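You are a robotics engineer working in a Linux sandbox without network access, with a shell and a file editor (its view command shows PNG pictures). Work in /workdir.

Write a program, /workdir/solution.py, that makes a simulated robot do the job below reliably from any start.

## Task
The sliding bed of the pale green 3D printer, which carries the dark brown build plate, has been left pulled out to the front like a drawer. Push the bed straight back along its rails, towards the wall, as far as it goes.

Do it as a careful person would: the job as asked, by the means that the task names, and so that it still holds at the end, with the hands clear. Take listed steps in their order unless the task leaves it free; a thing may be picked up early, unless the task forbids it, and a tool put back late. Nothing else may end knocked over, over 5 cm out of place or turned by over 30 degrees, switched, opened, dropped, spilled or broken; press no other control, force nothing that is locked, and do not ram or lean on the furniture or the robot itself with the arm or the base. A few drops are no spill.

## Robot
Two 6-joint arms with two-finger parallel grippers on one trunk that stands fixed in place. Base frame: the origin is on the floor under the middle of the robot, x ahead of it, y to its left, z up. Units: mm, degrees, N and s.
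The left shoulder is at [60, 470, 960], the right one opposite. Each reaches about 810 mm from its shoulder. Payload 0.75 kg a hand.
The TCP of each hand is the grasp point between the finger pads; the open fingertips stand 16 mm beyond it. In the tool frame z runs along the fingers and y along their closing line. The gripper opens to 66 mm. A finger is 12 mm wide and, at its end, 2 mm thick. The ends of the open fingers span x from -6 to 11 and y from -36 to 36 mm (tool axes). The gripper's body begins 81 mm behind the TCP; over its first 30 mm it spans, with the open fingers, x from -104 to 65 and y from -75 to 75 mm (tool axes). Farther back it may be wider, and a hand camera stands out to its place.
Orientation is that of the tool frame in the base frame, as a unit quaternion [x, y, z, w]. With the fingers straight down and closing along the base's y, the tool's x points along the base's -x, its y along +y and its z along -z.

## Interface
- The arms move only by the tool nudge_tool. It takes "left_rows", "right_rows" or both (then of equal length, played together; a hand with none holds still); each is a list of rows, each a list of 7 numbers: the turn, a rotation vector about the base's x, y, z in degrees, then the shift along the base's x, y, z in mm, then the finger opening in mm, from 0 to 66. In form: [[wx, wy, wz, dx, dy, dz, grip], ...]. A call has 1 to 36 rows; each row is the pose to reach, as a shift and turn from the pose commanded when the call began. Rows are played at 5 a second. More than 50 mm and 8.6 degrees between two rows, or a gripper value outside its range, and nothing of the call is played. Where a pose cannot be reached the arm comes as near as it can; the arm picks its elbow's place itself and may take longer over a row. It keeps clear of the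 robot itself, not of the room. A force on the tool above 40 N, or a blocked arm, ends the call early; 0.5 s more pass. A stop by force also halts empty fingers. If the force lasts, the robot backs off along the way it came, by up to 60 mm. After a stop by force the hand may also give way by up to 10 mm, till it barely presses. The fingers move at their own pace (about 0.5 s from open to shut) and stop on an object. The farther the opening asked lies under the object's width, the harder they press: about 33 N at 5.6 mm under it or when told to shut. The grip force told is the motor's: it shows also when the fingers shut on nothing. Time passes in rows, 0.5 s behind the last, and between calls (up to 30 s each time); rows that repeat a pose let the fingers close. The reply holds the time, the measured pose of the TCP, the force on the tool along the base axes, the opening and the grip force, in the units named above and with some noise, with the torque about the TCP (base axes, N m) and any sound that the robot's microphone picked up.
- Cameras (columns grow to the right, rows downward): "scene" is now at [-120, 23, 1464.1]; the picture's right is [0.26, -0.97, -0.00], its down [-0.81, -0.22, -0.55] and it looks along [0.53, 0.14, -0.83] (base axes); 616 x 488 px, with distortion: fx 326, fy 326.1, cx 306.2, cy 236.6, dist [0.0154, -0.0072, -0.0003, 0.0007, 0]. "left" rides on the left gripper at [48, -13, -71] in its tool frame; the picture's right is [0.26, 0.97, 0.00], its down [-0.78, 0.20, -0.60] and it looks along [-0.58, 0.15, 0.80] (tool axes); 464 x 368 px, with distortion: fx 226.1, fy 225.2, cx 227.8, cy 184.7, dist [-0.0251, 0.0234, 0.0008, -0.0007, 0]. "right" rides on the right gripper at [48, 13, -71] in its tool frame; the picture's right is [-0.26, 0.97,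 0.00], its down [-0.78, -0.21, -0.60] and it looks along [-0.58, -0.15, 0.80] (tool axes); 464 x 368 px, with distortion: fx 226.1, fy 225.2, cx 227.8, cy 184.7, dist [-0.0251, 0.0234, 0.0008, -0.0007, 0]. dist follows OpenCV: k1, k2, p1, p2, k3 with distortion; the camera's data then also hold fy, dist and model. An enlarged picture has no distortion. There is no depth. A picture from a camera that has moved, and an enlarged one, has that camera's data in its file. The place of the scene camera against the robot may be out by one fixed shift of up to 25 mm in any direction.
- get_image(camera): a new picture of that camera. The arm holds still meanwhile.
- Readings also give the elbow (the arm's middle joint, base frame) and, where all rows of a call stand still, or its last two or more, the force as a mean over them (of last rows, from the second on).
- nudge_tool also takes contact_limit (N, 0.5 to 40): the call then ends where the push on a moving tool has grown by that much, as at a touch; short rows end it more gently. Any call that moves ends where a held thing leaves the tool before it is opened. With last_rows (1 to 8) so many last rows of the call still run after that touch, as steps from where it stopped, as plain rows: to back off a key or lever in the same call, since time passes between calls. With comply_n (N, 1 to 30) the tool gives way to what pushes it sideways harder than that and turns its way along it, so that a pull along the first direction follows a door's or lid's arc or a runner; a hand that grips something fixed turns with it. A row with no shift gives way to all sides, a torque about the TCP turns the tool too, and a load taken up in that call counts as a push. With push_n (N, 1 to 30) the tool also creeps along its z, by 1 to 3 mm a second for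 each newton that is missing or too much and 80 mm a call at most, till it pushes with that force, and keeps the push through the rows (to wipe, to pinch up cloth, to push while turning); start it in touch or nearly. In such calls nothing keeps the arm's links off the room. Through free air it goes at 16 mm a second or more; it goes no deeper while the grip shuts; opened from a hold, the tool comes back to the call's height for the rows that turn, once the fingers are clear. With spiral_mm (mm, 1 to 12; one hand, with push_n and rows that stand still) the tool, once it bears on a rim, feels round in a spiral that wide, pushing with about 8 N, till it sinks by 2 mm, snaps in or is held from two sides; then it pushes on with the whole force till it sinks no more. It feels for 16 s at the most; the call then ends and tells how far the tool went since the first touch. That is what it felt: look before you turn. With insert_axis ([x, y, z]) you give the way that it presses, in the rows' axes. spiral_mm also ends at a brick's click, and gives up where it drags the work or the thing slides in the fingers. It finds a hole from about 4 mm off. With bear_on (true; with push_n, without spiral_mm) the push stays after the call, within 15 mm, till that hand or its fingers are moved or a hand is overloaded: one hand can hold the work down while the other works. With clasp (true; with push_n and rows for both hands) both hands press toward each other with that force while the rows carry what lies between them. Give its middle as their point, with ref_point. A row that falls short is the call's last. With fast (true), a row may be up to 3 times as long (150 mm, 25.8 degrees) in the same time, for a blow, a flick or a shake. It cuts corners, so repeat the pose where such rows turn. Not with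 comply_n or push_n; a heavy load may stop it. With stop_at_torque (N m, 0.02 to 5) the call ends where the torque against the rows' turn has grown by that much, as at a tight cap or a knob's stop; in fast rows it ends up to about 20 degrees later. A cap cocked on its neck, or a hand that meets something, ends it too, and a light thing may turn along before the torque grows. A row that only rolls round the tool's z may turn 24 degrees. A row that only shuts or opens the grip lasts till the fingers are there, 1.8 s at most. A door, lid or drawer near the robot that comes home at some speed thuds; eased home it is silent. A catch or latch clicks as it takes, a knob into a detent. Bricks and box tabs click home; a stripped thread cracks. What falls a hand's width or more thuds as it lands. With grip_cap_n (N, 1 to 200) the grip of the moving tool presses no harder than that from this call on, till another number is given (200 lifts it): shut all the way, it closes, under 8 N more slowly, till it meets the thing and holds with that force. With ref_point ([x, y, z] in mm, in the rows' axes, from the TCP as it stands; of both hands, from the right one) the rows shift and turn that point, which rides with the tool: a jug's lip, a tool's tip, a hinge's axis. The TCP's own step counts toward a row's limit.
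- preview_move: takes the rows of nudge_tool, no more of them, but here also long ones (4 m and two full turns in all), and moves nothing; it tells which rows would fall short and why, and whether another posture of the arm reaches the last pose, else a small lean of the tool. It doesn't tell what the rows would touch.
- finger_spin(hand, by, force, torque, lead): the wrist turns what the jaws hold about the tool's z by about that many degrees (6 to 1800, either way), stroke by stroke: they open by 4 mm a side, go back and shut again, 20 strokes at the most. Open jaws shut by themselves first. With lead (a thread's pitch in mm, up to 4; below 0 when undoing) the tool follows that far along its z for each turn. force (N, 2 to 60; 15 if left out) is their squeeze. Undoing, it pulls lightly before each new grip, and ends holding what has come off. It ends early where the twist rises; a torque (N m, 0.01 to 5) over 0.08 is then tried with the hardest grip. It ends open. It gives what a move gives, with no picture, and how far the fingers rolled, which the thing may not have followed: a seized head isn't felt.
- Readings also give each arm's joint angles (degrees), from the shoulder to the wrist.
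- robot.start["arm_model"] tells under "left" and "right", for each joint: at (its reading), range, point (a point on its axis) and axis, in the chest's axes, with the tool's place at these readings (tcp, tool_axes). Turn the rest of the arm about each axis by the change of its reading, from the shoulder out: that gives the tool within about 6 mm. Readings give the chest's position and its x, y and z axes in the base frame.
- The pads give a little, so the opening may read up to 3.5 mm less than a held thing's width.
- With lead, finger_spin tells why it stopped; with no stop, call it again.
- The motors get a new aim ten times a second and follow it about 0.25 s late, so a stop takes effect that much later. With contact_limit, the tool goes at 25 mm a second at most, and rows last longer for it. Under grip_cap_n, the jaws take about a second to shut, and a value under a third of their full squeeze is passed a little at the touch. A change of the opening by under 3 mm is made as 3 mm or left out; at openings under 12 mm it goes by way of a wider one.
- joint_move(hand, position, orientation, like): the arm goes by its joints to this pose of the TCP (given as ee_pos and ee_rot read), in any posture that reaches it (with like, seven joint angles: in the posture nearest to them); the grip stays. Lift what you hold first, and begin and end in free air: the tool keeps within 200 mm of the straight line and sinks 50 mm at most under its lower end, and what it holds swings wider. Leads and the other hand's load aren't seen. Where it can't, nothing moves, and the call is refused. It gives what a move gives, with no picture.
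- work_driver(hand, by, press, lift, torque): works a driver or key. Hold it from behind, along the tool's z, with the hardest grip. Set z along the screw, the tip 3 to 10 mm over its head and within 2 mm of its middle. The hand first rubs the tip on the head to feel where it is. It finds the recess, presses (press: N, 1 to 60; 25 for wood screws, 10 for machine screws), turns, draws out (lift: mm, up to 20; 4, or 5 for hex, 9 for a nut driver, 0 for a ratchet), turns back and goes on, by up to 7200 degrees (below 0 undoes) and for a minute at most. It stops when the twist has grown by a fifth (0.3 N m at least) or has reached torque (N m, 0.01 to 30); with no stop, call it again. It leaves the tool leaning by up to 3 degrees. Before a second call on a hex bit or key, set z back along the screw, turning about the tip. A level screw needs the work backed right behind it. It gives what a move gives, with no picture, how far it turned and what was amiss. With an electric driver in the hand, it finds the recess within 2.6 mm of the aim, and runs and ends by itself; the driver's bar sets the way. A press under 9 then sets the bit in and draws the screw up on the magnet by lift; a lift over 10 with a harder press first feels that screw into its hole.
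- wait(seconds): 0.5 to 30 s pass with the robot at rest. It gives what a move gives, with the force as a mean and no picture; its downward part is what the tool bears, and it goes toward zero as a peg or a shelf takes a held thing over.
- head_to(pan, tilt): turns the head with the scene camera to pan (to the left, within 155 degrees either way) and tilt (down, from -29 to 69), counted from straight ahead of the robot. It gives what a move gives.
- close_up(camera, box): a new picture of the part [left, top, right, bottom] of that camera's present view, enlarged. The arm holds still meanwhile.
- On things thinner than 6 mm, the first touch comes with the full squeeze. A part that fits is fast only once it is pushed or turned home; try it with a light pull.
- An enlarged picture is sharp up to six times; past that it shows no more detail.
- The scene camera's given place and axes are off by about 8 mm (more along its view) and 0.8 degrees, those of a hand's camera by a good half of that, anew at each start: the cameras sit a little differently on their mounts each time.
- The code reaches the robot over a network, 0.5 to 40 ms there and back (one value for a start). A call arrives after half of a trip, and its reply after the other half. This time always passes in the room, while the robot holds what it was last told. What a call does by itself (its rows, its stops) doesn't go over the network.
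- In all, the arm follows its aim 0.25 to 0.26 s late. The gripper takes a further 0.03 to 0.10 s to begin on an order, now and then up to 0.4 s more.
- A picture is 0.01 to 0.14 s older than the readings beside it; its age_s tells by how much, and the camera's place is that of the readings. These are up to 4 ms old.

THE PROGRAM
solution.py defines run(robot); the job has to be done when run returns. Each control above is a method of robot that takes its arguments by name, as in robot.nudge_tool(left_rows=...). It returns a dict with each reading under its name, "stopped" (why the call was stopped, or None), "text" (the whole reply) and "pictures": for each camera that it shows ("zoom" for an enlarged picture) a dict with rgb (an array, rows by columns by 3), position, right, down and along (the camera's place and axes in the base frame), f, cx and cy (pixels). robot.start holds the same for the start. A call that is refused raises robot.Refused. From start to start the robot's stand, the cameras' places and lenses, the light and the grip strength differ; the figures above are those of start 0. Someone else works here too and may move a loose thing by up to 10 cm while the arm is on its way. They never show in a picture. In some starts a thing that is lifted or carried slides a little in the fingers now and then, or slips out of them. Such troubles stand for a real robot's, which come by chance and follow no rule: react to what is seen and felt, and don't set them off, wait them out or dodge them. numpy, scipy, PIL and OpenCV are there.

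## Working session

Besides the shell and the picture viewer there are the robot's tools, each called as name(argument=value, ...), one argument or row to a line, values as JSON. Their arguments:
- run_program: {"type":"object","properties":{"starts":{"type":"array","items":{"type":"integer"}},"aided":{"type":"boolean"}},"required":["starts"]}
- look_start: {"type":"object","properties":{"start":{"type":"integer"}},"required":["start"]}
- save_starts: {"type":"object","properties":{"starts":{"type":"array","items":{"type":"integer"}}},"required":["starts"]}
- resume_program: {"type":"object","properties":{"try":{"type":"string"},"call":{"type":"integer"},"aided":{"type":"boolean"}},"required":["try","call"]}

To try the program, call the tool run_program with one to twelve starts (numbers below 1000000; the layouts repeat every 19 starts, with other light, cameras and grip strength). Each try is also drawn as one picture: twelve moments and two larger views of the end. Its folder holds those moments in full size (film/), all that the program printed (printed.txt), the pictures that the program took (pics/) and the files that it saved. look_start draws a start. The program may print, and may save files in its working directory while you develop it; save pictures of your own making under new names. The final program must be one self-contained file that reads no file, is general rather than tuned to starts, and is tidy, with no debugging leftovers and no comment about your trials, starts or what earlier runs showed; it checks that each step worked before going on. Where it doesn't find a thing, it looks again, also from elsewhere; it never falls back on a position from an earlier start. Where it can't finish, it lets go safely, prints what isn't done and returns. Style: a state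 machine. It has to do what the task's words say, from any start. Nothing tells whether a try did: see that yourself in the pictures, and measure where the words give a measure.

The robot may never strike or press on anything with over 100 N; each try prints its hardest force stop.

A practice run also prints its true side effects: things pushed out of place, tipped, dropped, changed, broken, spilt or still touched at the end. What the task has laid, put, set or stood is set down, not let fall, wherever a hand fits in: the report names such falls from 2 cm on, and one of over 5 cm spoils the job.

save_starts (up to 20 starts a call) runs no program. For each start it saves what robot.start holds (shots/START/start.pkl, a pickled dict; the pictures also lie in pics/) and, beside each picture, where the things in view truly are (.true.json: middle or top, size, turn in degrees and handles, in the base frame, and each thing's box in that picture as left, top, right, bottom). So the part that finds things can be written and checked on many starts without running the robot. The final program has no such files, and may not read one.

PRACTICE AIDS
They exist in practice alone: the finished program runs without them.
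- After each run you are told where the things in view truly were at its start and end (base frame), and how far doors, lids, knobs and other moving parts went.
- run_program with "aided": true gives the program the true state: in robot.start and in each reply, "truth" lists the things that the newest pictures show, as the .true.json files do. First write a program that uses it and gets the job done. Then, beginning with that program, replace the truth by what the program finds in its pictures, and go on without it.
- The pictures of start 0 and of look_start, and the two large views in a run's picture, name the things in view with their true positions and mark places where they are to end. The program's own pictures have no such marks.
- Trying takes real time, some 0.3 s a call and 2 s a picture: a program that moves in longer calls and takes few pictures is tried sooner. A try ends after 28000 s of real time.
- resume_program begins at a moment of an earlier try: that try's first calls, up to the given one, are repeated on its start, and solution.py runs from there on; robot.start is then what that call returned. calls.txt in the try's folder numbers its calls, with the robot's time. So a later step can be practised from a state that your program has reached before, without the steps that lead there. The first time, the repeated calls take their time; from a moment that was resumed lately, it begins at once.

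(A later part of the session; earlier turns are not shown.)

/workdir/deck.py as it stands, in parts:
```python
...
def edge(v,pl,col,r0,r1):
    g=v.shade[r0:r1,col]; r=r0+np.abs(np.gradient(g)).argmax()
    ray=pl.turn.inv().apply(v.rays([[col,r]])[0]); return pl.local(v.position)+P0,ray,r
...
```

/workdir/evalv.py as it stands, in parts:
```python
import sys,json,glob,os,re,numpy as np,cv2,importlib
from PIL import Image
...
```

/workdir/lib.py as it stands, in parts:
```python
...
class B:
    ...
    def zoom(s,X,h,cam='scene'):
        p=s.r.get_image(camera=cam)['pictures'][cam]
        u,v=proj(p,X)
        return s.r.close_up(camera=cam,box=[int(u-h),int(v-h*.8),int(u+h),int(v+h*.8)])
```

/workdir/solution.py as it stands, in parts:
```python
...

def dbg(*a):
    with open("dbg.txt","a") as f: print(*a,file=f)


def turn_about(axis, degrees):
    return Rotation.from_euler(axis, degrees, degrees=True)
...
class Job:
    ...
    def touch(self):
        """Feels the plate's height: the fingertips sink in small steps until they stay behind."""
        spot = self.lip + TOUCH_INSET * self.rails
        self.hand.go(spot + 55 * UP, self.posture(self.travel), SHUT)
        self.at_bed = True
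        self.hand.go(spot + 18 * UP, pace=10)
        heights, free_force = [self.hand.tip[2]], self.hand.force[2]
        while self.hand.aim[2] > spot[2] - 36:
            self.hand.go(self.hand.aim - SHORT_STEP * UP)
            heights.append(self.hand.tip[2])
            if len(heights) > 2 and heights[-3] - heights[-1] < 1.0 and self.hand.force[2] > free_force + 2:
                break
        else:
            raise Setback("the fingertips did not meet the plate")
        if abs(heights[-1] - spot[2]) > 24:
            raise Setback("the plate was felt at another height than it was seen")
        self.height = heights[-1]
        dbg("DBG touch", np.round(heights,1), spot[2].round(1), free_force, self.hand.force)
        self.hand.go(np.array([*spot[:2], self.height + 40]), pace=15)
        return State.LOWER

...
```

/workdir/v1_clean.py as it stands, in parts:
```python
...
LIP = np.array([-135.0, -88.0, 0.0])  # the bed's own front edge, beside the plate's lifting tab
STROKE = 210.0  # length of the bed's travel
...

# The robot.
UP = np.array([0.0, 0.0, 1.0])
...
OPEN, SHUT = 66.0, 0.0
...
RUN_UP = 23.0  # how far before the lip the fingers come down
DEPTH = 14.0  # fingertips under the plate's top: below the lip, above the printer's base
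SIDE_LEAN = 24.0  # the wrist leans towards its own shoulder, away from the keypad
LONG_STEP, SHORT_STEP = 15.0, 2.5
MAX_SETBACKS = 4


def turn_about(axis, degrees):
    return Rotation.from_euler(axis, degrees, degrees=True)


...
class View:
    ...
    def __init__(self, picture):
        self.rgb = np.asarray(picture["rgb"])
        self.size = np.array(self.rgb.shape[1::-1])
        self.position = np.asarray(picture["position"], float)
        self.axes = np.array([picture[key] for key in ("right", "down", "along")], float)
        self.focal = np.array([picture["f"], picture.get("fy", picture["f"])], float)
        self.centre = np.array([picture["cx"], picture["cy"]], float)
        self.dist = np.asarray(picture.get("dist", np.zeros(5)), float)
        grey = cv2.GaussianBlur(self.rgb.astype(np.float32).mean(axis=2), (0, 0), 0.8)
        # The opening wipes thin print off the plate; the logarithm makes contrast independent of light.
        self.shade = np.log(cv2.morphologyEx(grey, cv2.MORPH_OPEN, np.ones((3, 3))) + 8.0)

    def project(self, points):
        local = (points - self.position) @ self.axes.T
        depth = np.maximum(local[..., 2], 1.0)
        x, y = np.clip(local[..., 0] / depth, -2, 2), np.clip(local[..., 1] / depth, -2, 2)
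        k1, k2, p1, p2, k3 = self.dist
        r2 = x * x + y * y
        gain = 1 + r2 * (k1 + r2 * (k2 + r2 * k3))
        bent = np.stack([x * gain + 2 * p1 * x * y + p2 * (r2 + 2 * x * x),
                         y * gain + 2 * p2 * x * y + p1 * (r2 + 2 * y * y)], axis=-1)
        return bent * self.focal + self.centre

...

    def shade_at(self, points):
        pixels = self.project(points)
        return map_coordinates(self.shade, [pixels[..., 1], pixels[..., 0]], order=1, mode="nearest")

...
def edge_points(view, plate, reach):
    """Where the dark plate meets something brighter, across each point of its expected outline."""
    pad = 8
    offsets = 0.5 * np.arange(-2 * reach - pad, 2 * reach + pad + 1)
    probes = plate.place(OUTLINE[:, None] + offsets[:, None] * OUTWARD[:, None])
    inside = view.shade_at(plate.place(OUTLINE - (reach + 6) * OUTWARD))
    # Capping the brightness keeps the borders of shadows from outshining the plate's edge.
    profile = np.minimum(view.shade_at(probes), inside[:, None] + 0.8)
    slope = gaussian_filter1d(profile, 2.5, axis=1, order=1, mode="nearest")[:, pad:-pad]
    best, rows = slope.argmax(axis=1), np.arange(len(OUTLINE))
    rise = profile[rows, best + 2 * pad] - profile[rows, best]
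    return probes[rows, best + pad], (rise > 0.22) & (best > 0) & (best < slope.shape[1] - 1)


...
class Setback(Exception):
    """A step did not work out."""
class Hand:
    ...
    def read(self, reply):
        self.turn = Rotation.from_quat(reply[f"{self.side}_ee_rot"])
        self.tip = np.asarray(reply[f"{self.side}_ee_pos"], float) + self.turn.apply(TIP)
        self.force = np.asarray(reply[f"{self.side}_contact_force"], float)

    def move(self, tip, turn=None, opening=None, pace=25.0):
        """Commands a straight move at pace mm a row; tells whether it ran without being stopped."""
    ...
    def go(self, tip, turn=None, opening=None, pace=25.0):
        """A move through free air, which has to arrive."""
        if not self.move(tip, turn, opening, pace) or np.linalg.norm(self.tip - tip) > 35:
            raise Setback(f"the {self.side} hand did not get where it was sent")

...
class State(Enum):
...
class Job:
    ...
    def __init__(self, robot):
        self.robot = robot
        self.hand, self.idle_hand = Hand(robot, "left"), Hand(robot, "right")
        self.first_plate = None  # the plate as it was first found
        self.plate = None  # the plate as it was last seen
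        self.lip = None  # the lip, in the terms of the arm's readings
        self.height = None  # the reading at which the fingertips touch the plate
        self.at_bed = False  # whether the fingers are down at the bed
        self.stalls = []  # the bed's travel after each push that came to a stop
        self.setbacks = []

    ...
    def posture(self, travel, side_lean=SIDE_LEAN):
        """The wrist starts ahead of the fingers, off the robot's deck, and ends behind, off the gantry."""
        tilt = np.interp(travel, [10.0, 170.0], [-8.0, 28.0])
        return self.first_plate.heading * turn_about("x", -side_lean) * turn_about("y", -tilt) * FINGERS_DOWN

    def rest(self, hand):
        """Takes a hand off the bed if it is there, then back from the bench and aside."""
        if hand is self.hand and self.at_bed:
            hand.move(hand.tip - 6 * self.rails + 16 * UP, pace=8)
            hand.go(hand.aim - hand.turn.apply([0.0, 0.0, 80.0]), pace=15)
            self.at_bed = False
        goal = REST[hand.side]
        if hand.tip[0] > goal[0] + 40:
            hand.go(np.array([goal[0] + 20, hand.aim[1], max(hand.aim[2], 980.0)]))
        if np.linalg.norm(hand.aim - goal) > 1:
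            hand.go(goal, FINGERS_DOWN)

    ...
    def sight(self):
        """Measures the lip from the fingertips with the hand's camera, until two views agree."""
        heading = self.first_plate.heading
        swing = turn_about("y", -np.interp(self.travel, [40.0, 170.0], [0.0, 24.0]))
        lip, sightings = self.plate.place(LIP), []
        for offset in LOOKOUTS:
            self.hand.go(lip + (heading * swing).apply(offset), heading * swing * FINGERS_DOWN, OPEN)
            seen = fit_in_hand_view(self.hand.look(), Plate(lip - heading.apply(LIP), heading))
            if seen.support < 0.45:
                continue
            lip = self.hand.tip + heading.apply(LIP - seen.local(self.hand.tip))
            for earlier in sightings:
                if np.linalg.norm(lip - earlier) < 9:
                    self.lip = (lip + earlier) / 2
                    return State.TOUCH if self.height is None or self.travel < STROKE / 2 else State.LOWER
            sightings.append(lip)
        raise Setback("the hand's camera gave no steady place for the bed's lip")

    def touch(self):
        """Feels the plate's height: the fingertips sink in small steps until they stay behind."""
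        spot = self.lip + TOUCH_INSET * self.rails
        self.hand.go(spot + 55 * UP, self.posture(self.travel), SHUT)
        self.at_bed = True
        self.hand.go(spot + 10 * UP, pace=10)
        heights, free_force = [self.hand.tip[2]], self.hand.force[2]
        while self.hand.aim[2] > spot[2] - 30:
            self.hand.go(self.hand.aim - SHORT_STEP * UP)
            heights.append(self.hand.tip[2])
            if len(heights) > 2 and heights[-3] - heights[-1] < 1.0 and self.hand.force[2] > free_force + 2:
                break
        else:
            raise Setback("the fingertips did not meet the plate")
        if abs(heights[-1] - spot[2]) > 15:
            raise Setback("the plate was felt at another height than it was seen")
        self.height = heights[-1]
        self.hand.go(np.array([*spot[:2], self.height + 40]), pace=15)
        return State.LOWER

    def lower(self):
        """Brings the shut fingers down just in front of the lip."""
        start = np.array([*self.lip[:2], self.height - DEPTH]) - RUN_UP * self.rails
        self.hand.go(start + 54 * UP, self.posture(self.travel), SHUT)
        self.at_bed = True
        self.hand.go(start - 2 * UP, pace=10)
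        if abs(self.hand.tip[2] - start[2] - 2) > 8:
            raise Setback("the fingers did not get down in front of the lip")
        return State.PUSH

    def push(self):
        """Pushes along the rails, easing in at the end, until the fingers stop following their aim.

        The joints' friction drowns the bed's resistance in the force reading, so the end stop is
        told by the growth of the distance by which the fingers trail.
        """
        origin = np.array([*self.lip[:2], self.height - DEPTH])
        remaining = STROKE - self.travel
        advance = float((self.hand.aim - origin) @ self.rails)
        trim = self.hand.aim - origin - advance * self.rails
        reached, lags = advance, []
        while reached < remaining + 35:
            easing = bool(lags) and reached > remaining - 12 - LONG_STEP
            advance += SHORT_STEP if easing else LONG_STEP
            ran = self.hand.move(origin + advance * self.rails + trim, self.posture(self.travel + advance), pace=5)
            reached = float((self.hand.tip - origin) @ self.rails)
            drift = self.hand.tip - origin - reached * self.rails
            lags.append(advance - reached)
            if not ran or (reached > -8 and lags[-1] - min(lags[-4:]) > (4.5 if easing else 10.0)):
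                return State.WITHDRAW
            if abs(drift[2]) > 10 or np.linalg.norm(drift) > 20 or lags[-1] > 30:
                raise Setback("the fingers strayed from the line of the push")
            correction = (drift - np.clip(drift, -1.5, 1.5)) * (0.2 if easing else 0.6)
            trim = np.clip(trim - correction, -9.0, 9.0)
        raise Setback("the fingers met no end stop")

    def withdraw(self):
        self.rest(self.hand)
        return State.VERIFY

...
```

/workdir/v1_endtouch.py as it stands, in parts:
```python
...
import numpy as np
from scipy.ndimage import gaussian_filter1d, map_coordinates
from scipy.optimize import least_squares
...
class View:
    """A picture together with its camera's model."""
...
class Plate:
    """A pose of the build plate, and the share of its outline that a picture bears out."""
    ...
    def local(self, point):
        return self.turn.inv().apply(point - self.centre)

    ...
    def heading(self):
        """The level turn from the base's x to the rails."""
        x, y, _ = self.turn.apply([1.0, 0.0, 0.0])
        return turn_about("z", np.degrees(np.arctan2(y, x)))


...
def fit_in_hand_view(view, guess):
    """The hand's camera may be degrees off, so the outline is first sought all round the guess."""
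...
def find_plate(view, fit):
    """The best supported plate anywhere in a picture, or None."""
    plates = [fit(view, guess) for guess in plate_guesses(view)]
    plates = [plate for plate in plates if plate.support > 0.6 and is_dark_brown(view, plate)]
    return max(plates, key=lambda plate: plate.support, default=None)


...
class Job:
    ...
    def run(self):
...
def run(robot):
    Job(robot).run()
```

```bash
cd /workdir && sed -i 's/^import sys,json,glob,os,re,numpy as np,cv2,importlib/&\nnp.set_printoptions(suppress=True)/' evalv.py && python - <<'E'
s=open('v1_clean.py').read()
old=s[s.index("        grey = cv2.GaussianBlur"):s.index("    def project(")]
new='''        smooth = cv2.GaussianBlur(self.rgb.astype(np.float32), (0, 0), 0.8)
        # The opening wipes thin print off the plate; the logarithm makes contrast independent of light.
        self.shade = np.log(cv2.morphologyEx(smooth.mean(axis=2), cv2.MORPH_OPEN, np.ones((3, 3))) + 8.0)
        # In deep shadow the printer is as dark as the plate, but it stays greener.
        red, green, _ = cv2.split(np.log(smooth + 8.0))
        self.tone = self.shade + GREEN_WEIGHT * cv2.GaussianBlur(green - red, (0, 0), 0.8)

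'''
s=s.replace(old,new).replace("def shade_at","def tone_at").replace("shade_at(","tone_at(").replace("map_coordinates(self.shade","map_coordinates(self.tone")
s=s.replace("# The robot.","import os\nGREEN_WEIGHT=float(os.environ.get('GW',2))\nCAP=float(os.environ.get('CAP',0.8))\n# The robot.").replace("inside[:, None] + 0.8","inside[:, None] + CAP")
open('v2t.py','w').write(s)
E
for gw in 1.5 3; do echo GW $gw; GW=$gw python evalv.py v2t; done
```

```text
GW 1.5
008_start0   wide [214.1   2.4  -3.1] 0.95 0.89 zoom [210.7   2.1  -2.3] 0.98 0.89 | [212  17 843] 0.77 [ 2 -2  3] 0.68
008_start1   wide [212.3  -0.4   4.5] 0.95 0.83 zoom [210.4  -0.3   3.6] 1.00 0.87 | [215 -41 843] 0.83 [0 0 2] 0.77
008_start5   wide [214.7   0.4   0.6] 0.91 0.83 zoom [211.9   0.4  -0.5] 0.96 0.91 | [277  17 833] 0.75 [ 0 -1  3] 0.72
009_start10  wide [202.4   3.5   3.1] 0.87 0.80 zoom [210.3   3.4  -0.2] 0.90 0.90 | [263   9 846] 0.78 [ 1 -1  3] 0.72
009_start11  wide [213.8  -0.5  -1.5] 0.97 0.85 zoom [211.   -0.7  -0.5] 0.98 0.87 | [222 -30 840] 0.81 [1 1 1] 0.73
009_start4   wide [212.6   4.7   0.5] 0.99 0.92 zoom [210.6   4.4  -0.4] 0.99 0.95 | [233 -22 831] 0.81 [0 0 1] 0.75
009_start7   wide [212.6  -1.6   0.2] 0.95 0.84 zoom [210.9  -1.7  -0.8] 0.99 0.91 | [232 -24 838] 0.79 [ 2 -2  2] 0.78
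009_start8   wide [212.8  -0.4   3.4] 0.89 0.81 zoom [210.7  -0.3   1.1] 0.97 0.92 | [266  17 851] 0.86 [1 0 1] 0.78
009_start9   wide [213.8   0.9   0.8] 0.97 0.86 zoom [210.4   0.8   1. ] 1.00 0.92 | [224 -36 847] 0.89 [0 1 1] 0.81
011_start12  wide [204.7   0.4   0.3] 0.88 0.81 zoom [213.5   0.5  -2.4] 0.95 0.88 | [273  13 830] 0.72 [-1  2 -1] 0.71 [ 0  1 -2] 0.70
011_start13  wide [213.6   2.8  -0.1] 0.96 0.89 zoom [211.1   2.5  -0.1] 0.99 0.90 | [223 -20 832] 0.73 [ 2 -3  4] 0.73
011_start14  wide [213.8   2.7   0.8] 0.96 0.81 zoom [212.    2.3  -0.1] 0.98 0.91 | [287  13 846] 0.69 [-3  6 -7] 0.79 [ -3   9 -11] 0.73
011_start16  wide [204.1   0.4   3.4] 0.85 0.71 zoom [211.    0.4  -0.2] 0.93 0.91 | [266  19 844] 0.76 [ 1 -3  4] 0.72
011_start17  wide [211.9   0.2  -0.9] 0.97 0.86 zoom [210.6  -0.   -1.3] 0.95 0.89 | [227 -25 839] 0.83 [0 0 1] 0.80
GW 3
008_start0   wide [215.    2.5  -3.1] 0.97 0.93 zoom [210.9   2.   -2.4] 1.00 0.93 | [213  17 843] 0.77 [ 1 -1  3] 0.67
008_start1   wide [214.1  -0.4   4.3] 0.96 0.89 zoom [210.5  -0.3   3.6] 1.00 0.96 | [216 -42 842] 0.84 [-1  1  1] 0.77
008_start5   wide [215.    0.4   1. ] 0.89 0.87 zoom [211.8   0.4  -0.3] 0.98 0.91 | [277  18 832] 0.74 [ 0 -1  3] 0.74
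009_start10  wide [215.    3.6   0.4] 0.93 0.85 zoom [210.3   3.3  -0. ] 0.95 0.95 | [265   7 847] 0.82 [12  1  3] 0.61
009_start11  wide [214.7  -0.4  -1.8] 0.95 0.87 zoom [211.2  -0.8  -0.8] 0.99 0.93 | [223 -31 840] 0.83 [0 2 0] 0.72
009_start4   wide [213.2   4.5   0.9] 0.98 0.95 zoom [210.6   4.4  -0.3] 0.99 0.99 | [234 -22 830] 0.80 [-1  2  0] 0.73
009_start7   wide [213.7  -1.7   0.7] 0.98 0.85 zoom [211.   -1.7  -0.7] 0.99 0.95 | [233 -26 840] 0.83 [ 1 -1  0] 0.79
009_start8   wide [213.6  -0.3   4. ] 0.93 0.82 zoom [210.9  -0.2   1.1] 0.97 0.95 | [267  16 851] 0.85 [0 2 0] 0.78
009_start9   wide [212.8   0.5   3.1] 0.97 0.87 zoom [210.8   0.8   0.8] 1.00 0.99 | [225 -36 846] 0.89 [0 0 1] 0.79
011_start12  wide [217.3   1.   -2.9] 0.90 0.89 zoom [213.1   0.5  -2.3] 0.99 0.95 | [273  13 830] 0.71 [-1  2 -1] 0.68 [ 0  1 -1] 0.69
011_start13  wide [215.1   2.8  -0.3] 0.97 0.91 zoom [211.2   2.5  -0.1] 1.00 0.93 | [223 -20 831] 0.73 [ 2 -3  4] 0.76
011_start14  wide [214.9   2.8   0.6] 0.93 0.87 zoom [211.2   2.2   0.6] 1.00 0.93 | [285  18 839] 0.74 [-1  0  0] 0.80 [-1  4 -5] 0.73
011_start16  wide [218.2   0.6  -0.6] 0.82 0.70 zoom [210.9   0.4   0.2] 0.99 0.95 | [266  18 844] 0.75 [ 0 -1  4] 0.69
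011_start17  wide [212.8   0.3  -1. ] 0.97 0.94 zoom [210.8  -0.1  -1.7] 1.00 0.94 | [227 -25 838] 0.81 [0 0 2] 0.77
```

```bash
cd /workdir && python - <<'E'
import cv2,numpy as np
r=lambda n:cv2.imread(f'/tmp/h_{n}.png')
cv2.imwrite('chk.png',np.vstack([np.hstack([r('011_start14_0'),r('011_start14_1'),r('011_start14_2')]),np.hstack([r('009_start10_0'),r('009_start10_1'),r('011_start12_1')])]))
E
```

```text
(no output)
```

View /workdir/chk.png

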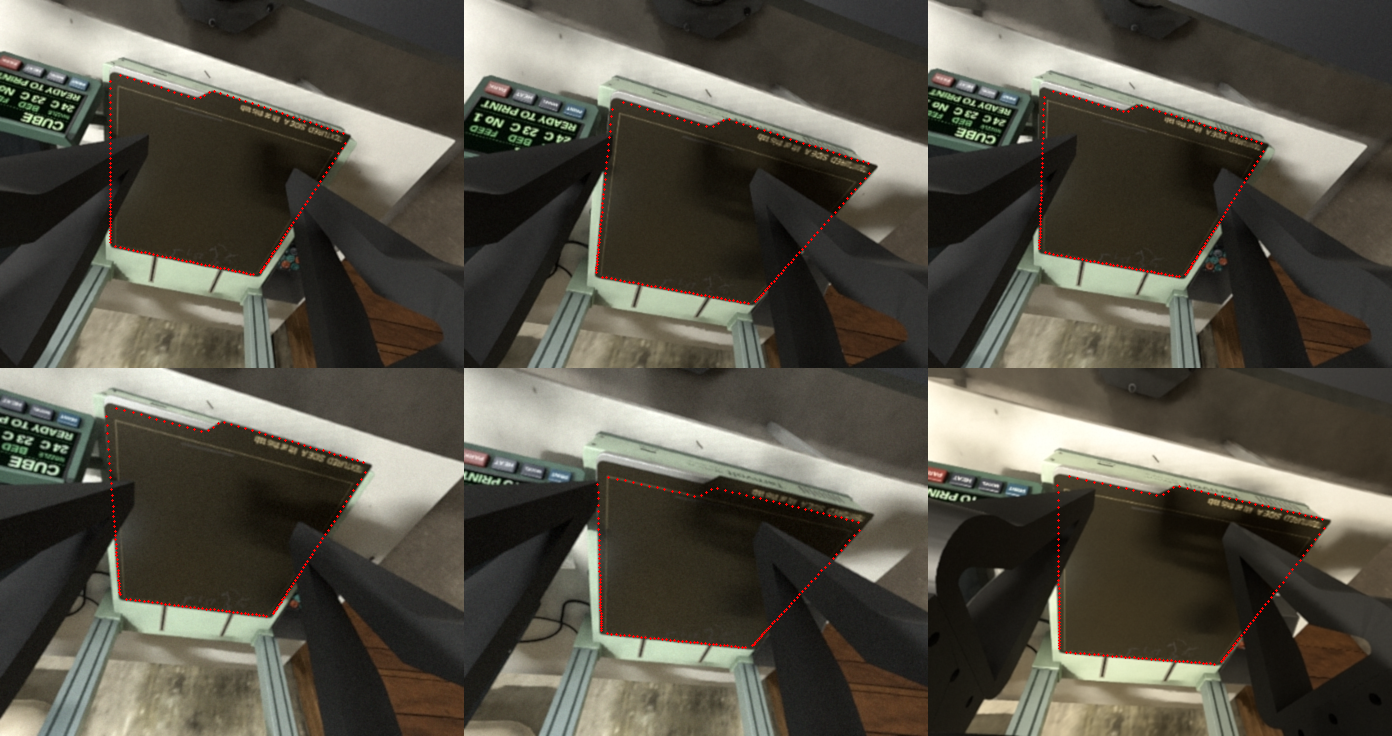

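```bash
cd /workdir && python - <<'E'
s=open('v2t.py').read()
s=s.replace("from scipy.ndimage import gaussian_filter1d, map_coordinates","from scipy.ndimage import gaussian_filter1d, grey_opening, map_coordinates")
s=s.replace("profile = np.minimum(view.tone_at(probes), inside[:, None] + CAP)","profile = np.minimum(grey_opening(view.tone_at(probes), size=(1, OPN)), inside[:, None] + CAP)")
s=s.replace("# The robot.","OPN=int(os.environ.get('OPN',9))\n# The robot.")
open('v2t.py','w').write(s)
E
cat > evalh.py <<'E'
# repeatability of the hand-view fit under perturbed guesses
import sys,glob,os,json,numpy as np,importlib
np.set_printoptions(suppress=True)
from PIL import Image
from multiprocessing import Pool
S=importlib.import_module(sys.argv[1])
def load(p):
    d=json.load(open(p+'.json')); d['rgb']=np.array(Image.open(p+'.png').convert('RGB')); return S.View(d)
def one(run):
    names=sorted(f[:-4] for f in glob.glob(run+'/pics/*.png') if not os.path.basename(f).startswith('000'))
    sc=[n for n in names if n.endswith('scene')]
    pl=S.find_plate(load(sc[0]),S.fit_in_head_view)
    rng=np.random.default_rng(0); L=[]; sup=[]
    for n in [n for n in names if n.endswith('left') and n<sc[1]][:2]:
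        v=load(n); tip=v.position+np.array([48,13,-87.0])
        for k in range(4):
            seen=S.fit_in_hand_view(v,S.Plate(pl.centre+rng.uniform(-15,15,3),pl.heading))
            L.append(tip+pl.heading.apply(S.LIP-seen.local(tip))); sup.append(seen.support)
    L=np.array(L).reshape(2,4,3); m=np.median(L,axis=1)
    return run[5:], np.linalg.norm(L-m[:,None],axis=2).max(), np.linalg.norm(m[0]-m[1]), min(sup), m.mean(0)
runs={}
for r in sorted(glob.glob('runs/*')):
    n=int(r[5:8])
    if n>=8 and n!=10 and glob.glob(r+'/pics/*zoom.png'): runs.setdefault(r.split('start')[1],r)
with Pool(2) as p: res=p.map(one,runs.values())
print('spread',np.round([r[1] for r in res],1)); print('views ',np.round([r[2] for r in res],1)); print('minsup',np.round([r[3] for r in res],2))
E
for cfg in "0 1 0.8" "2 1 0.8" "2 9 0.8" "2 13 0.8" "3 9 1.0" "2 9 1.1"; do set -- $cfg; echo "GW $1 OPN $2 CAP $3"; GW=$1 OPN=$2 CAP=$3 python evalh.py v2t; done
```

```text
GW 0 OPN 1 CAP 0.8
spread [0.1 0.2 0.2 0.1 0.2 0.2 0.1 0.2 0.1 0.3 0.3 9.1 0.2 0.1]
views  [ 3.9  2.2  3.4  2.8  1.5  0.8  3.7  2.7  1.1  2.4  4.  10.   4.4  0.7]
minsup [0.73 0.75 0.72 0.73 0.73 0.74 0.77 0.79 0.83 0.69 0.74 0.67 0.73 0.78]
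GW 2 OPN 1 CAP 0.8
spread [1.2 0.1 0.3 0.3 0.1 0.2 0.3 0.8 0.3 0.3 0.6 0.6 0.2 0.2]
views  [3.5 1.6 3.1 3.3 1.9 0.6 4.  1.3 0.9 2.4 5.3 1.3 4.4 1.1]
minsup [0.62 0.77 0.73 0.71 0.72 0.75 0.77 0.77 0.81 0.7  0.73 0.73 0.71 0.77]
GW 2 OPN 9 CAP 0.8
spread [0.2 0.2 0.5 0.2 0.2 0.5 0.1 0.4 0.2 0.3 0.2 0.2 0.2 0.1]
views  [3.4 1.8 3.2 3.4 1.6 0.8 3.9 1.2 1.  2.6 5.5 1.5 4.9 1.3]
minsup [0.62 0.78 0.73 0.71 0.73 0.73 0.77 0.77 0.84 0.7  0.73 0.73 0.69 0.77]
GW 2 OPN 13 CAP 0.8
spread [0.1 0.3 0.2 0.2 0.3 0.7 0.7 0.7 0.3 0.3 0.6 0.2 0.5 0.1]
views  [3.6 2.2 3.4 3.4 1.9 0.9 3.4 1.2 1.8 2.8 4.8 1.9 4.1 1.3]
minsup [0.68 0.75 0.7  0.71 0.72 0.73 0.76 0.77 0.81 0.66 0.72 0.71 0.7  0.76]
GW 3 OPN 9 CAP 1.0
spread [0.3 0.3 0.2 0.2 0.3 0.1 0.4 0.3 0.3 7.7 4.8 0.1 1.4 0.2]
views  [3.7 1.8 2.9 2.2 2.5 0.8 3.5 1.3 1.4 2.7 5.8 1.5 2.5 1.2]
minsup [0.63 0.79 0.75 0.67 0.76 0.75 0.77 0.79 0.85 0.71 0.74 0.71 0.73 0.79]
GW 2 OPN 9 CAP 1.1
spread [0.3 0.1 0.2 0.2 0.2 0.2 0.3 0.1 0.1 0.5 0.9 9.1 0.2 0.2]
views  [3.7 1.8 3.  3.4 2.1 1.  3.6 1.6 1.6 2.9 1.1 1.3 4.6 1.1]
minsup [0.67 0.78 0.73 0.69 0.78 0.74 0.79 0.79 0.85 0.7  0.74 0.66 0.73 0.79]
```

```bash
cd /workdir && python - <<'E'
s=open('v1_clean.py').read()
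def rep(a,b,n=1):
    global s
    assert s.count(a)>=1,a
    s=s.replace(a,b) if n==0 else s.replace(a,b,n)
# vision
old=s[s.index("        grey = cv2.GaussianBlur"):s.index("    def project(")]
rep(old,'''        smooth = cv2.GaussianBlur(self.rgb.astype(np.float32), (0, 0), 0.8)
        # The opening wipes thin print off the plate; the logarithm makes contrast independent of light.
        self.shade = np.log(cv2.morphologyEx(smooth.mean(axis=2), cv2.MORPH_OPEN, np.ones((3, 3))) + 8.0)
        # In deep shadow the printer is as dark as the plate, but it stays greener.
        red, green, _ = cv2.split(np.log(smooth + 8.0))
        self.tone = self.shade + 2.0 * cv2.GaussianBlur(green - red, (0, 0), 0.8)

''')
rep("shade_at(","tone_at(",0)
rep("map_coordinates(self.shade","map_coordinates(self.tone")
rep("gaussian_filter1d, map_coordinates","gaussian_filter1d, grey_opening, map_coordinates")
rep('''    # Capping the brightness keeps the borders of shadows from outshining the plate's edge.
    profile = np.minimum(view.tone_at(probes), inside[:, None] + 0.8)
''','''    # The opening drops printed lines; the cap keeps the borders of shadows from outshining the edge.
    profile = np.minimum(grey_opening(view.tone_at(probes), size=(1, 9)), inside[:, None] + 0.8)
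''')
rep("meets something brighter,","meets something lighter or greener,")
rep('"""Where the dark plate meets something lighter or greener, across each point of its expected outline."""','"""Where the plate meets something lighter or greener, across each point of its expected outline."""')
# constants
rep('''LONG_STEP, SHORT_STEP = 15.0, 2.5
''','''PITCH_SHARE = 0.4  # the share of the hand's pitch error that also tips its line of travel
LONG_STEP, SHORT_STEP = 15.0, 2.5
EASING = 30.0  # short steps begin within this distance of the end stop
FREE_LAG = 13.0  # the most that the fingers trail their aim while the bed slides
''')
rep('''        self.height = None  # the reading at which the fingertips touch the plate
''','''        self.height = None  # the reading at which the fingertips touch the pulled-out plate
        self.slope = 0.0  # how much that reading rises for each mm along the rails
        self.run_up = RUN_UP
''')
rep('''    def rest(self, hand):
''','''    def line(self, advance):
        """The fingertips' place on the line of the push, so far past where the lip was sighted."""
        height = self.height + self.slope * (self.travel + advance) - DEPTH
        return np.array([*self.lip[:2], height]) + advance * self.rails

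    def rest(self, hand):
''')
rep('''                    self.lip = (lip + earlier) / 2
''','''                    self.lip = (lip + earlier) / 2
                    self.slope = PITCH_SHARE * seen.turn.apply([1.0, 0.0, 0.0])[2]
''')
rep("spot + 55 * UP","spot + 60 * UP")
rep("spot + 10 * UP","spot + 17 * UP")
rep("spot[2] - 30","spot[2] - 36")
rep("spot[2]) > 15","spot[2]) > 24")
rep('''        self.height = heights[-1]
        self.hand.go(np.array([*spot[:2], self.height + 40]), pace=15)
''','''        self.height = heights[-1] - self.slope * self.travel
        self.hand.go(np.array([*spot[:2], heights[-1] + 40]), pace=15)
''')
a=s.index("    def lower(self):"); b=s.index("    def withdraw(self):")
s=s[:a]+'''    def lower(self):
        """Brings the shut fingers down just in front of the lip."""
        start = self.line(-self.run_up)
        self.hand.go(start + 54 * UP, self.posture(self.travel), SHUT)
        self.at_bed = True
        if not self.hand.move(start - 2 * UP, pace=10) or self.hand.tip[2] > start[2] + 10:
            self.run_up += 8.0
            raise Setback("the fingers did not get down in front of the lip")
        return State.PUSH

    def push(self):
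        """Pushes along the rails, easing in at the end, until the fingers stop following their aim.

        The joints' friction drowns the bed's resistance in the force reading, so the end stop is
        told by the growth of the distance by which the fingers trail. A repeated push is firmer.
        """
        remaining = STROKE - self.travel
        stall_lag = FREE_LAG + (3.0 if self.stalls else 0.0)
        advance = reached = -self.run_up
        trim = self.hand.aim - self.line(advance)
        lags = []
        while reached < remaining + 35:
            easing = reached > remaining - EASING
            advance += SHORT_STEP if easing else LONG_STEP
            ran = self.hand.move(self.line(advance) + trim, self.posture(self.travel + advance), pace=5)
            reached = float((self.hand.tip - self.lip) @ self.rails)
            drift = self.hand.tip - self.line(reached)
            lags.append(advance - reached)
            growth = lags[-1] - min(lags[-4:])
            if not ran or (lags[-1] > stall_lag and growth > (4.5 if easing else 10.0)):
                return State.WITHDRAW
            if abs(drift[2]) > 10 or np.linalg.norm(drift) > 20 or lags[-1] > 30:
                raise Setback("the fingers strayed from the line of the push")
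            correction = (drift - np.clip(drift, -1.5, 1.5)) * (0.2 if easing else 0.6)
            trim = np.clip(trim - correction, -9.0, 9.0)
        raise Setback("the fingers met no end stop")

'''+s[b:]
open('v2_clean.py','w').write(s)
E
cat > mkdbg.py <<'E'
import sys
s=open(sys.argv[1]).read()
def after(a,line):
    global s
    assert a in s,a
    s=s.replace(a,a+line+"\n",1)
s=s.replace('def turn_about(','def dbg(*a):\n    with open("dbg.txt","a") as f: print(*a,file=f)\n\n\ndef turn_about(',1)
after("            lip = self.hand.tip + heading.apply(LIP - seen.local(self.hand.tip))\n",'            dbg("sight", lip.round(1), round(seen.support,2), np.degrees(seen.turn.as_rotvec()).round(1))')
after("        self.height = heights[-1] - self.slope * self.travel\n",'        dbg("touch", len(heights), round(heights[-1],1), round(heights[-1]-spot[2],1), free_force, self.hand.force)')
after("        lags = []\n",'        dbg("lower", (self.hand.tip-self.line(advance)).round(1), self.hand.force)')
after("            lags.append(advance - reached)\n",'            dbg("push", round(advance, 1), round(reached, 1), round(lags[-1], 1), drift.round(1), trim.round(1), self.hand.force, ran)')
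for a,b in zip(sys.argv[2::2],sys.argv[3::2]):
    a=a.encode().decode('unicode_escape'); b=b.encode().decode('unicode_escape')
    assert a in s,a
    s=s.replace(a,b,1)
open('solution.py','w').write(s)
E
python evalv.py v2_clean | cut -c1-100; ls shots | tr '\n' ' '; awk 'length>110' v2_clean.py
```

```text
008_start0   wide [214.1   2.5  -2.8] 0.97 0.91 zoom [210.8   2.   -2.4] 0.99 0.85 | [212  17 843] 0
008_start1   wide [212.7  -0.4   4.7] 0.95 0.86 zoom [210.9  -0.2   3.5] 0.99 0.87 | [216 -41 843] 0
008_start5   wide [214.7   0.4   1. ] 0.93 0.86 zoom [211.8   0.3  -0.2] 0.97 0.87 | [277  18 833] 0
009_start10  wide [202.7   3.4   3. ] 0.85 0.81 zoom [210.3   3.3   0.1] 0.92 0.89 | [263  10 846] 0
009_start11  wide [214.1  -0.5  -1.5] 0.96 0.86 zoom [211.1  -0.8  -0.5] 0.99 0.85 | [222 -29 839] 0
009_start4   wide [213.1   4.7   0.4] 1.00 0.93 zoom [210.7   4.4  -0.2] 0.99 0.94 | [234 -22 830] 0
009_start7   wide [212.9  -1.6   0.3] 0.97 0.87 zoom [210.9  -1.7  -0.6] 0.99 0.89 | [232 -24 838] 0
009_start8   wide [212.7  -0.5   4. ] 0.89 0.81 zoom [210.9  -0.3   1.3] 0.99 0.86 | [266  17 851] 0
009_start9   wide [213.7   0.9   1.5] 0.95 0.88 zoom [210.7   0.8   0.9] 0.99 0.93 | [224 -35 847] 0
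011_start12  wide [215.6   0.9  -2.3] 0.87 0.82 zoom [213.5   0.5  -2.3] 0.97 0.83 | [273  13 830] 0
011_start13  wide [214.    2.8  -0.1] 0.97 0.90 zoom [211.5   2.6  -0.3] 0.99 0.89 | [223 -21 832] 0
011_start14  wide [214.3   2.7   0.7] 0.95 0.83 zoom [212.    2.2   0.2] 0.99 0.87 | [285  19 839] 0
011_start16  wide [204.6   0.3   3.4] 0.83 0.71 zoom [211.5   0.4  -0.2] 0.97 0.86 | [266  19 844] 0
011_start17  wide [212.1   0.3  -0.8] 0.97 0.91 zoom [210.8  -0.1  -1.4] 0.97 0.87 | [227 -25 838] 0
0 1 10 11 12 13 14 16 17 18 2 4 5 6 7 8 9 
```

```bash
cd /workdir && python mkdbg.py v2_clean.py '            growth = lags[-1]' '            if (len(self.setbacks) == 1 and self.travel + reached > 55) or (len(self.setbacks) == 2 and self.travel + reached > 185):\n                raise Setback("forced")\n            growth = lags[-1]' '        start = self.line(-self.run_up)' '        start = self.line(-self.run_up + (0 if self.setbacks else 32))' && python -c "import solution"
```

```text
(no output)
```

run_program(
  starts=[14,4],
)

```text
start 14: the program ran to its end; ended at 154 s after 138 calls; force stops 0; side effects: none; picture: runs/012_start14/film.png
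truly, at the start (base frame, mm): printer bed middle [415.0, 106.0, 836.0], slid to -50.0 (shut -50.0, open 160.0); textured build plate middle [408.0, 105.0, 845.0], turned -90.0 degrees; printer park key middle [300.0, -113.0, 845.0], slid to -0.0 (shut 0.0, open 2.0); filament spool middle [435.0, -266.0, 951.0], turned -90.0 degrees; printer heat key middle [300.0, -93.0, 845.0], slid to -0.0 (shut 0.0, open 2.0); printer model key middle [300.0, -73.0, 845.0], slid to -0.0 (shut 0.0, open 2.0); printer print key middle [300.0, -53.0, 845.0], slid to -0.0 (shut 0.0, open 2.0); dryer tube middle [437.0, -179.0, 1184.0]; outer left roller middle [496.0, -214.0, 860.0], turned to -0.6 degrees (shut 0.0, open 360.0); left feeder spindle middle [490.0, -231.0, 1184.0], turned to -0.0 degrees (shut 0.0, open 360.0); filament spool middle [543.0, -266.0, 951.0], turned -90.0 degrees; dryer door middle [381.0, -393.0, 958.0], turned to 0.0 degrees (shut 0.0, open 92.0); dryer run key middle [373.0, -315.0, 816.0], slid to -0.0 (shut 0.0, open 2.0); print head middle [558.0, 51.0, 1120.0], slid to -0.0 (shut -180.0, open 75.0); dryer tube middle [543.0, -203.0, 1195.0]; small zip bag middle [457.0, -111.0, 765.0], turned -90.0 degrees
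truly, at the end (base frame, mm): printer bed middle [625.0, 106.0, 836.0], slid to 160.0 (shut -50.0, open 160.0); dryer door middle [381.0, -393.0, 958.0], turned to 0.0 degrees (shut 0.0, open 92.0); printer park key middle [300.0, -113.0, 845.0], slid to -0.0 (shut 0.0, open 2.0); printer heat key middle [300.0, -93.0, 845.0], slid to -0.0 (shut 0.0, open 2.0); filament spool middle [435.0, -266.0, 951.0], turned -90.0 degrees; dryer tube middle [437.0, -179.0, 1184.0]; printer model key middle [300.0, -73.0, 845.0], slid to -0.0 (shut 0.0, open 2.0); printer print key middle [300.0, -53.0, 845.0], slid to -0.0 (shut 0.0, open 2.0); left unload key middle [402.0, -262.0, 1299.0], slid to -0.0 (shut 0.0, open 2.0); dryer run key middle [373.0, -315.0, 816.0], slid to -0.0 (shut 0.0, open 2.0); dryer plus key middle [373.0, -337.0, 816.0], slid to -0.0 (shut 0.0, open 2.0); right unload key middle [402.0, -333.0, 1299.0], slid to -0.0 (shut 0.0, open 2.0); dryer minus key middle [373.0, -359.0, 816.0], slid to -0.0 (shut 0.0, open 2.0); dryer tube middle [433.0, -438.0, 1169.0]; dryer stop key middle [373.0, -381.0, 816.0], slid to -0.0 (shut 0.0, open 2.0); left feed key middle [402.0, -262.0, 1325.0], slid to -0.0 (shut 0.0, open 2.0)
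truly, parts that move: printer bed slides from -50 (shut) to 160 (open) mm: -50 at the start, -50 to 160 on the way, 160 at the end; printer park key slides from 0 (shut) to 2 (open) mm: -0 at the start, -0 to -0 on the way, -0 at the end; printer heat key slides from 0 (shut) to 2 (open) mm: -0 at the start, -0 to -0 on the way, -0 at the end; printer model key slides from 0 (shut) to 2 (open) mm: -0 at the start, -0 to -0 on the way, -0 at the end; printer print key slides from 0 (shut) to 2 (open) mm: -0 at the start, -0 to -0 on the way, -0 at the end; outer left roller turns from 0 (shut) to 360 (open) degrees: -0.6 at the start, -0.6 to -0.6 on the way, -0.6 at the end; left feeder spindle turns from 0 (shut) to 360 (open) degrees: -0 at the start, -0 to -0 on the way, -0 at the end; dryer door turns from 0 (shut) to 92 (open) degrees: 0 at the start, 0 to 0 on the way, 0 at the end
LOWER: the fingers did not get down in front of the lip
PUSH: forced
PUSH: forced
Done: the bed went 210 mm back to its end stop, and the hands are clear.

start 4: the program ran to its end; ended at 144 s after 128 calls; force stops 0; side effects: none; picture: runs/012_start4/film.png
truly, at the start (base frame, mm): printer bed middle [365.0, 56.0, 836.0], slid to -50.0 (shut -50.0, open 160.0); textured build plate middle [358.0, 55.0, 845.0], turned -90.0 degrees; printer heat key middle [250.0, -142.0, 845.0], slid to -0.0 (shut 0.0, open 2.0); printer park key middle [250.0, -162.0, 845.0], slid to -0.0 (shut 0.0, open 2.0); printer model key middle [250.0, -122.0, 845.0], slid to -0.0 (shut 0.0, open 2.0); printer print key middle [250.0, -102.0, 845.0], slid to -0.0 (shut 0.0, open 2.0); dryer tube middle [387.0, -229.0, 1184.0]; filament offcut middle [250.0, -76.0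, 819.0], turned -85.0 degrees; filament spool middle [385.0, -316.0, 951.0], turned -90.0 degrees; print head middle [508.0, 1.0, 1120.0], slid to -0.0 (shut -180.0, open 75.0); printer gantry middle [549.0, 45.0, 1085.0], slid to 200.0 (shut 0.0, open 210.0); left feeder spindle middle [440.0, -281.0, 1184.0], turned to -0.0 degrees (shut 0.0, open 360.0); outer left roller middle [446.0, -264.0, 860.0], turned to -0.6 degrees (shut 0.0, open 360.0); printer power switch middle [420.0, -97.0, 794.0], turned to 14.0 degrees (shut -14.0, open 14.0); purge curl middle [480.0, 238.0, 782.0], turned -162.0 degrees; filament spool middle [493.0, -316.0, 951.0], turned -90.0 degrees
truly, at the end (base frame, mm): printer bed middle [575.0, 56.0, 836.0], slid to 160.0 (shut -50.0, open 160.0); printer park key middle [250.0, -162.0, 845.0], slid to -0.0 (shut 0.0, open 2.0); filament spool middle [385.0, -316.0, 951.0], turned -90.0 degrees; printer heat key middle [250.0, -142.0, 845.0], slid to -0.0 (shut 0.0, open 2.0); dryer tube middle [387.0, -229.0, 1184.0]; dryer door middle [331.0, -442.0, 958.0], turned to 0.0 degrees (shut 0.0, open 92.0); printer model key middle [250.0, -122.0, 845.0], slid to -0.0 (shut 0.0, open 2.0); printer print key middle [250.0, -102.0, 845.0], slid to -0.0 (shut 0.0, open 2.0); left unload key middle [352.0, -312.0, 1299.0], slid to -0.0 (shut 0.0, open 2.0); left feeder spindle middle [440.0, -281.0, 1184.0], turned to -0.0 degrees (shut 0.0, open 360.0); dryer run key middle [323.0, -365.0, 816.0], slid to -0.0 (shut 0.0, open 2.0); dryer plus key middle [323.0, -387.0, 816.0], slid to -0.0 (shut 0.0, open 2.0); right unload key middle [352.0, -383.0, 1299.0], slid to -0.0 (shut 0.0, open 2.0); left feed key middle [352.0, -312.0, 1325.0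], slid to -0.0 (shut 0.0, open 2.0); dryer minus key middle [323.0, -409.0, 816.0], slid to -0.0 (shut 0.0, open 2.0); dryer tube middle [384.0, -488.0, 1169.0]
truly, parts that move: printer bed slides from -50 (shut) to 160 (open) mm: -50 at the start, -50 to 160 on the way, 160 at the end; printer heat key slides from 0 (shut) to 2 (open) mm: -0 at the start, -0 to -0 on the way, -0 at the end; printer park key slides from 0 (shut) to 2 (open) mm: -0 at the start, -0 to -0 on the way, -0 at the end; printer model key slides from 0 (shut) to 2 (open) mm: -0 at the start, -0 to -0 on the way, -0 at the end; printer print key slides from 0 (shut) to 2 (open) mm: -0 at the start, -0 to -0 on the way, -0 at the end; print head slides from -180 (shut) to 75 (open) mm: -0 at the start, -0 to -0 on the way, -0 at the end; printer gantry slides from 0 (shut) to 210 (open) mm: 200 at the start, 200 to 200 on the way, 200 at the end; left feeder spindle turns from 0 (shut) to 360 (open) degrees: -0 at the start, -0 to -0 on the way, -0 at the end
LOWER: the fingers did not get down in front of the lip
PUSH: forced
PUSH: forced
Done: the bed went 211 mm back to its end stop, and the hands are clear.
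```

```bash
cd /workdir && for s in 14 4; do echo == $s; f=$(find runs/012_start$s -name dbg.txt); cut -c1-100 $f | awk '!/^push/ || NR%2==0'; tail -2 $f; done
```

```text
== 14
sight [284.5  18.6 838.8] 0.72 [ 1.5 -1.7 -1.5]
sight [282.9  19.7 838.1] 0.75 [ 1.4 -2.  -1.8]
touch 11 842.2 3.8 5.3 [ 2.  -1.7 12.3]
sight [283.7  19.6 838.9] 0.73 [ 1.4 -1.7 -1.5]
sight [282.6  20.  838.5] 0.75 [ 1.4 -2.  -1.7]
touch 11 842.2 3.5 6.1 [ 0.9 -0.4 10.2]
lower [1.2 0.3 4.2] [ 2.4 -3.   6.1]
push -16.0 -23.1 7.1 [-0.   3.5  0.4] [ 0.  0. -2.] [-12.3  16.6   3.5] True
push 14.0 5.5 8.5 [-0.   1.3  0.6] [ 0.  -1.5 -2. ] [-12.8  15.1   4. ] True
push 44.0 34.1 9.9 [-0.   0.1 -0.7] [ 0.  -1.5 -2. ] [-14.1  12.5   2.7] True
push 74.0 64.7 9.3 [ 0.  -0.4 -0.5] [ 0.  -1.5 -2. ] [-8.9  8.2  4.2] True
sight [366.7  17.9 839.7] 0.79 [ 2.  -1.7 -1.3]
sight [364.8  19.2 841.4] 0.78 [ 1.7 -1.7 -1.4]
touch 11 843.4 2.8 6.6 [ 1.3 -1.2 10.1]
lower [ 0.6 -0.9  5.3] [ 2.4 -3.5  6.1]
push -1.0 -7.8 6.8 [-0.   2.5 -0.4] [ 0.  -0.6 -2. ] [-12.4  15.    5.5] True
push 29.0 19.7 9.3 [-0.   0.6 -1.2] [ 0.  -1.3 -2. ] [-13.1  14.1   3.9] True
push 59.0 49.1 9.9 [-0.   0.3 -2. ] [ 0.  -1.3 -1.7] [-11.9  12.3   5.1] True
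push 89.0 78.1 10.9 [ 0.  -0.5 -2.3] [ 0.  -1.3 -0.9] [-14.1  12.7   5.2] True
push 119.0 110.3 8.7 [ 0.  -1.3 -2.1] [ 0.  -1.3  0. ] [-16.8  16.6   2.6] True
sight [489.   15.7 847.7] 0.73 [ 2.3 -1.8 -1.1]
sight [486.4  17.5 850.4] 0.55 [ 2.1 -1.7 -1.3]
lower [-0.3 -0.4  4.4] [ 1.9 -3.8  5.6]
push -16.0 -21.1 5.1 [-0.   3.1 -1.2] [ 0.  0. -2.] [-11.7  14.9   2.4] True
push -11.0 -15.1 4.1 [-0.   1.8 -1.3] [ 0.  -1.2 -2. ] [-11.5  15.    2.2] True
push -6.0 -11.4 5.4 [-0.   1.2 -1.8] [ 0.  -1.3 -1.9] [-14.8  15.2   2.9] True
push -1.0 -8.6 7.6 [ 0.  -0.4 -2.7] [ 0.  -1.3 -1.6] [-15.6  16.8   2.8] True
push 4.0 -7.0 11.0 [ 0.  -1.6 -3.2] [ 0.  -1.3 -1.1] [-19.6  17.8   3.9] True
push 4.0 -7.0 11.0 [ 0.  -1.6 -3.2] [ 0.  -1.3 -1.1] [-19.6  17.8   3.9] True
push 6.5 -6.9 13.4 [ 0.  -2.4 -3.8] [ 0.  -1.3 -0.8] [-22.   19.5   4.3] True
== 4
sight [234.  -22.  830.5] 0.81 [1.1 2.9 2.3]
sight [233.8 -21.5 831. ] 0.75 [1.4 2.8 2.7]
touch 7 845.2 14.4 5.3 [-1.3  4.3 10.7]
sight [233.9 -22.7 831. ] 0.78 [1.1 3.  2.4]
sight [233.4 -20.7 830.5] 0.72 [1.2 2.7 2.5]
touch 7 845.1 14.4 5.3 [-1.   0.2 10.3]
lower [ 1.1 -0.4  5.4] [ 2.  -2.5  6. ]
push -16.0 -17.9 1.9 [-0.1  3.5  0.6] [ 0.  0. -2.] [-7.4 14.8  2. ] True
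push 14.0 7.2 6.8 [-0.   1.6  1.6] [ 0.  -1.9 -2. ] [-11.2  18.5   5.5] True
push 44.0 34.6 9.4 [-0.   1.1  0.2] [ 0.  -2.  -2.1] [-10.   12.8   3.2] True
push 74.0 65.1 8.9 [-0.   1.3 -1.1] [ 0.  -2.  -2.1] [-9.8 14.7  2. ] True
sight [311.3 -22.2 830. ] 0.78 [0.8 2.9 2.5]
sight [311.  -20.2 830.7] 0.75 [1.  2.8 2.5]
touch 7 844.2 13.9 6.3 [1.3 0.  9.5]
lower [1.  0.2 5.2] [ 1.7 -3.2  5.9]
push -1.0 -7.2 6.2 [-0.   2.7 -1.1] [ 0.  -1.4 -2. ] [-10.7  17.6   5.1] True
push 29.0 21.9 7.1 [-0.   0.2 -1.8] [ 0.  -2.5 -2. ] [-6.3  8.1  4.4] True
push 59.0 50.6 8.4 [ 0.  -0.9 -2.3] [ 0.  -2.5 -1.2] [-10.6  14.6   3.1] True
push 89.0 79.8 9.2 [ 0.  -0.2 -2. ] [ 0.  -2.5 -0.2] [-12.2  14.6   4.8] True
push 119.0 109.4 9.6 [ 0.  -1.3 -1.8] [ 0.  -2.5  0.3] [-14.   16.    3.8] True
sight [428.8 -19.4 832. ] 0.81 [0.2 2.6 3. ]
sight [432.9 -22.1 825.8] 0.51 [0.8 1.6 3.4]
lower [-0.   0.4  3.9] [ 0.9 -4.   5. ]
push -16.0 -18.9 2.9 [-0.1  4.6 -1.7] [ 0.  0. -2.] [-9.3 14.4  3.7] True
push 1.5 -6.7 8.2 [ 0.  -0.2 -3.6] [ 0.  -1.9 -0.7] [-13.5  17.3   1.1] True
push 6.5 -2.5 9.0 [ 0.  -0.4 -3.5] [ 0.  -1.9  0.1] [-14.4  18.2   1.6] True
push 11.5 2.6 8.9 [ 0.  -0.4 -3.3] [ 0.  -1.9  0.9] [-15.   18.2   1.3] True
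push 16.5 7.3 9.2 [ 0.  -0.7 -3.3] [ 0.  -1.9  1.6] [-15.9  17.2   2. ] True
push 21.5 9.6 11.9 [ 0.  -0.8 -3.3] [ 0.  -1.9  2.4] [-19.9  22.3   2.4] True
push 21.5 9.6 11.9 [ 0.  -0.8 -3.3] [ 0.  -1.9  2.4] [-19.9  22.3   2.4] True
push 24.0 9.7 14.3 [ 0.  -1.  -3.4] [ 0.  -1.9  2.7] [-21.   23.8   3.3] True
```

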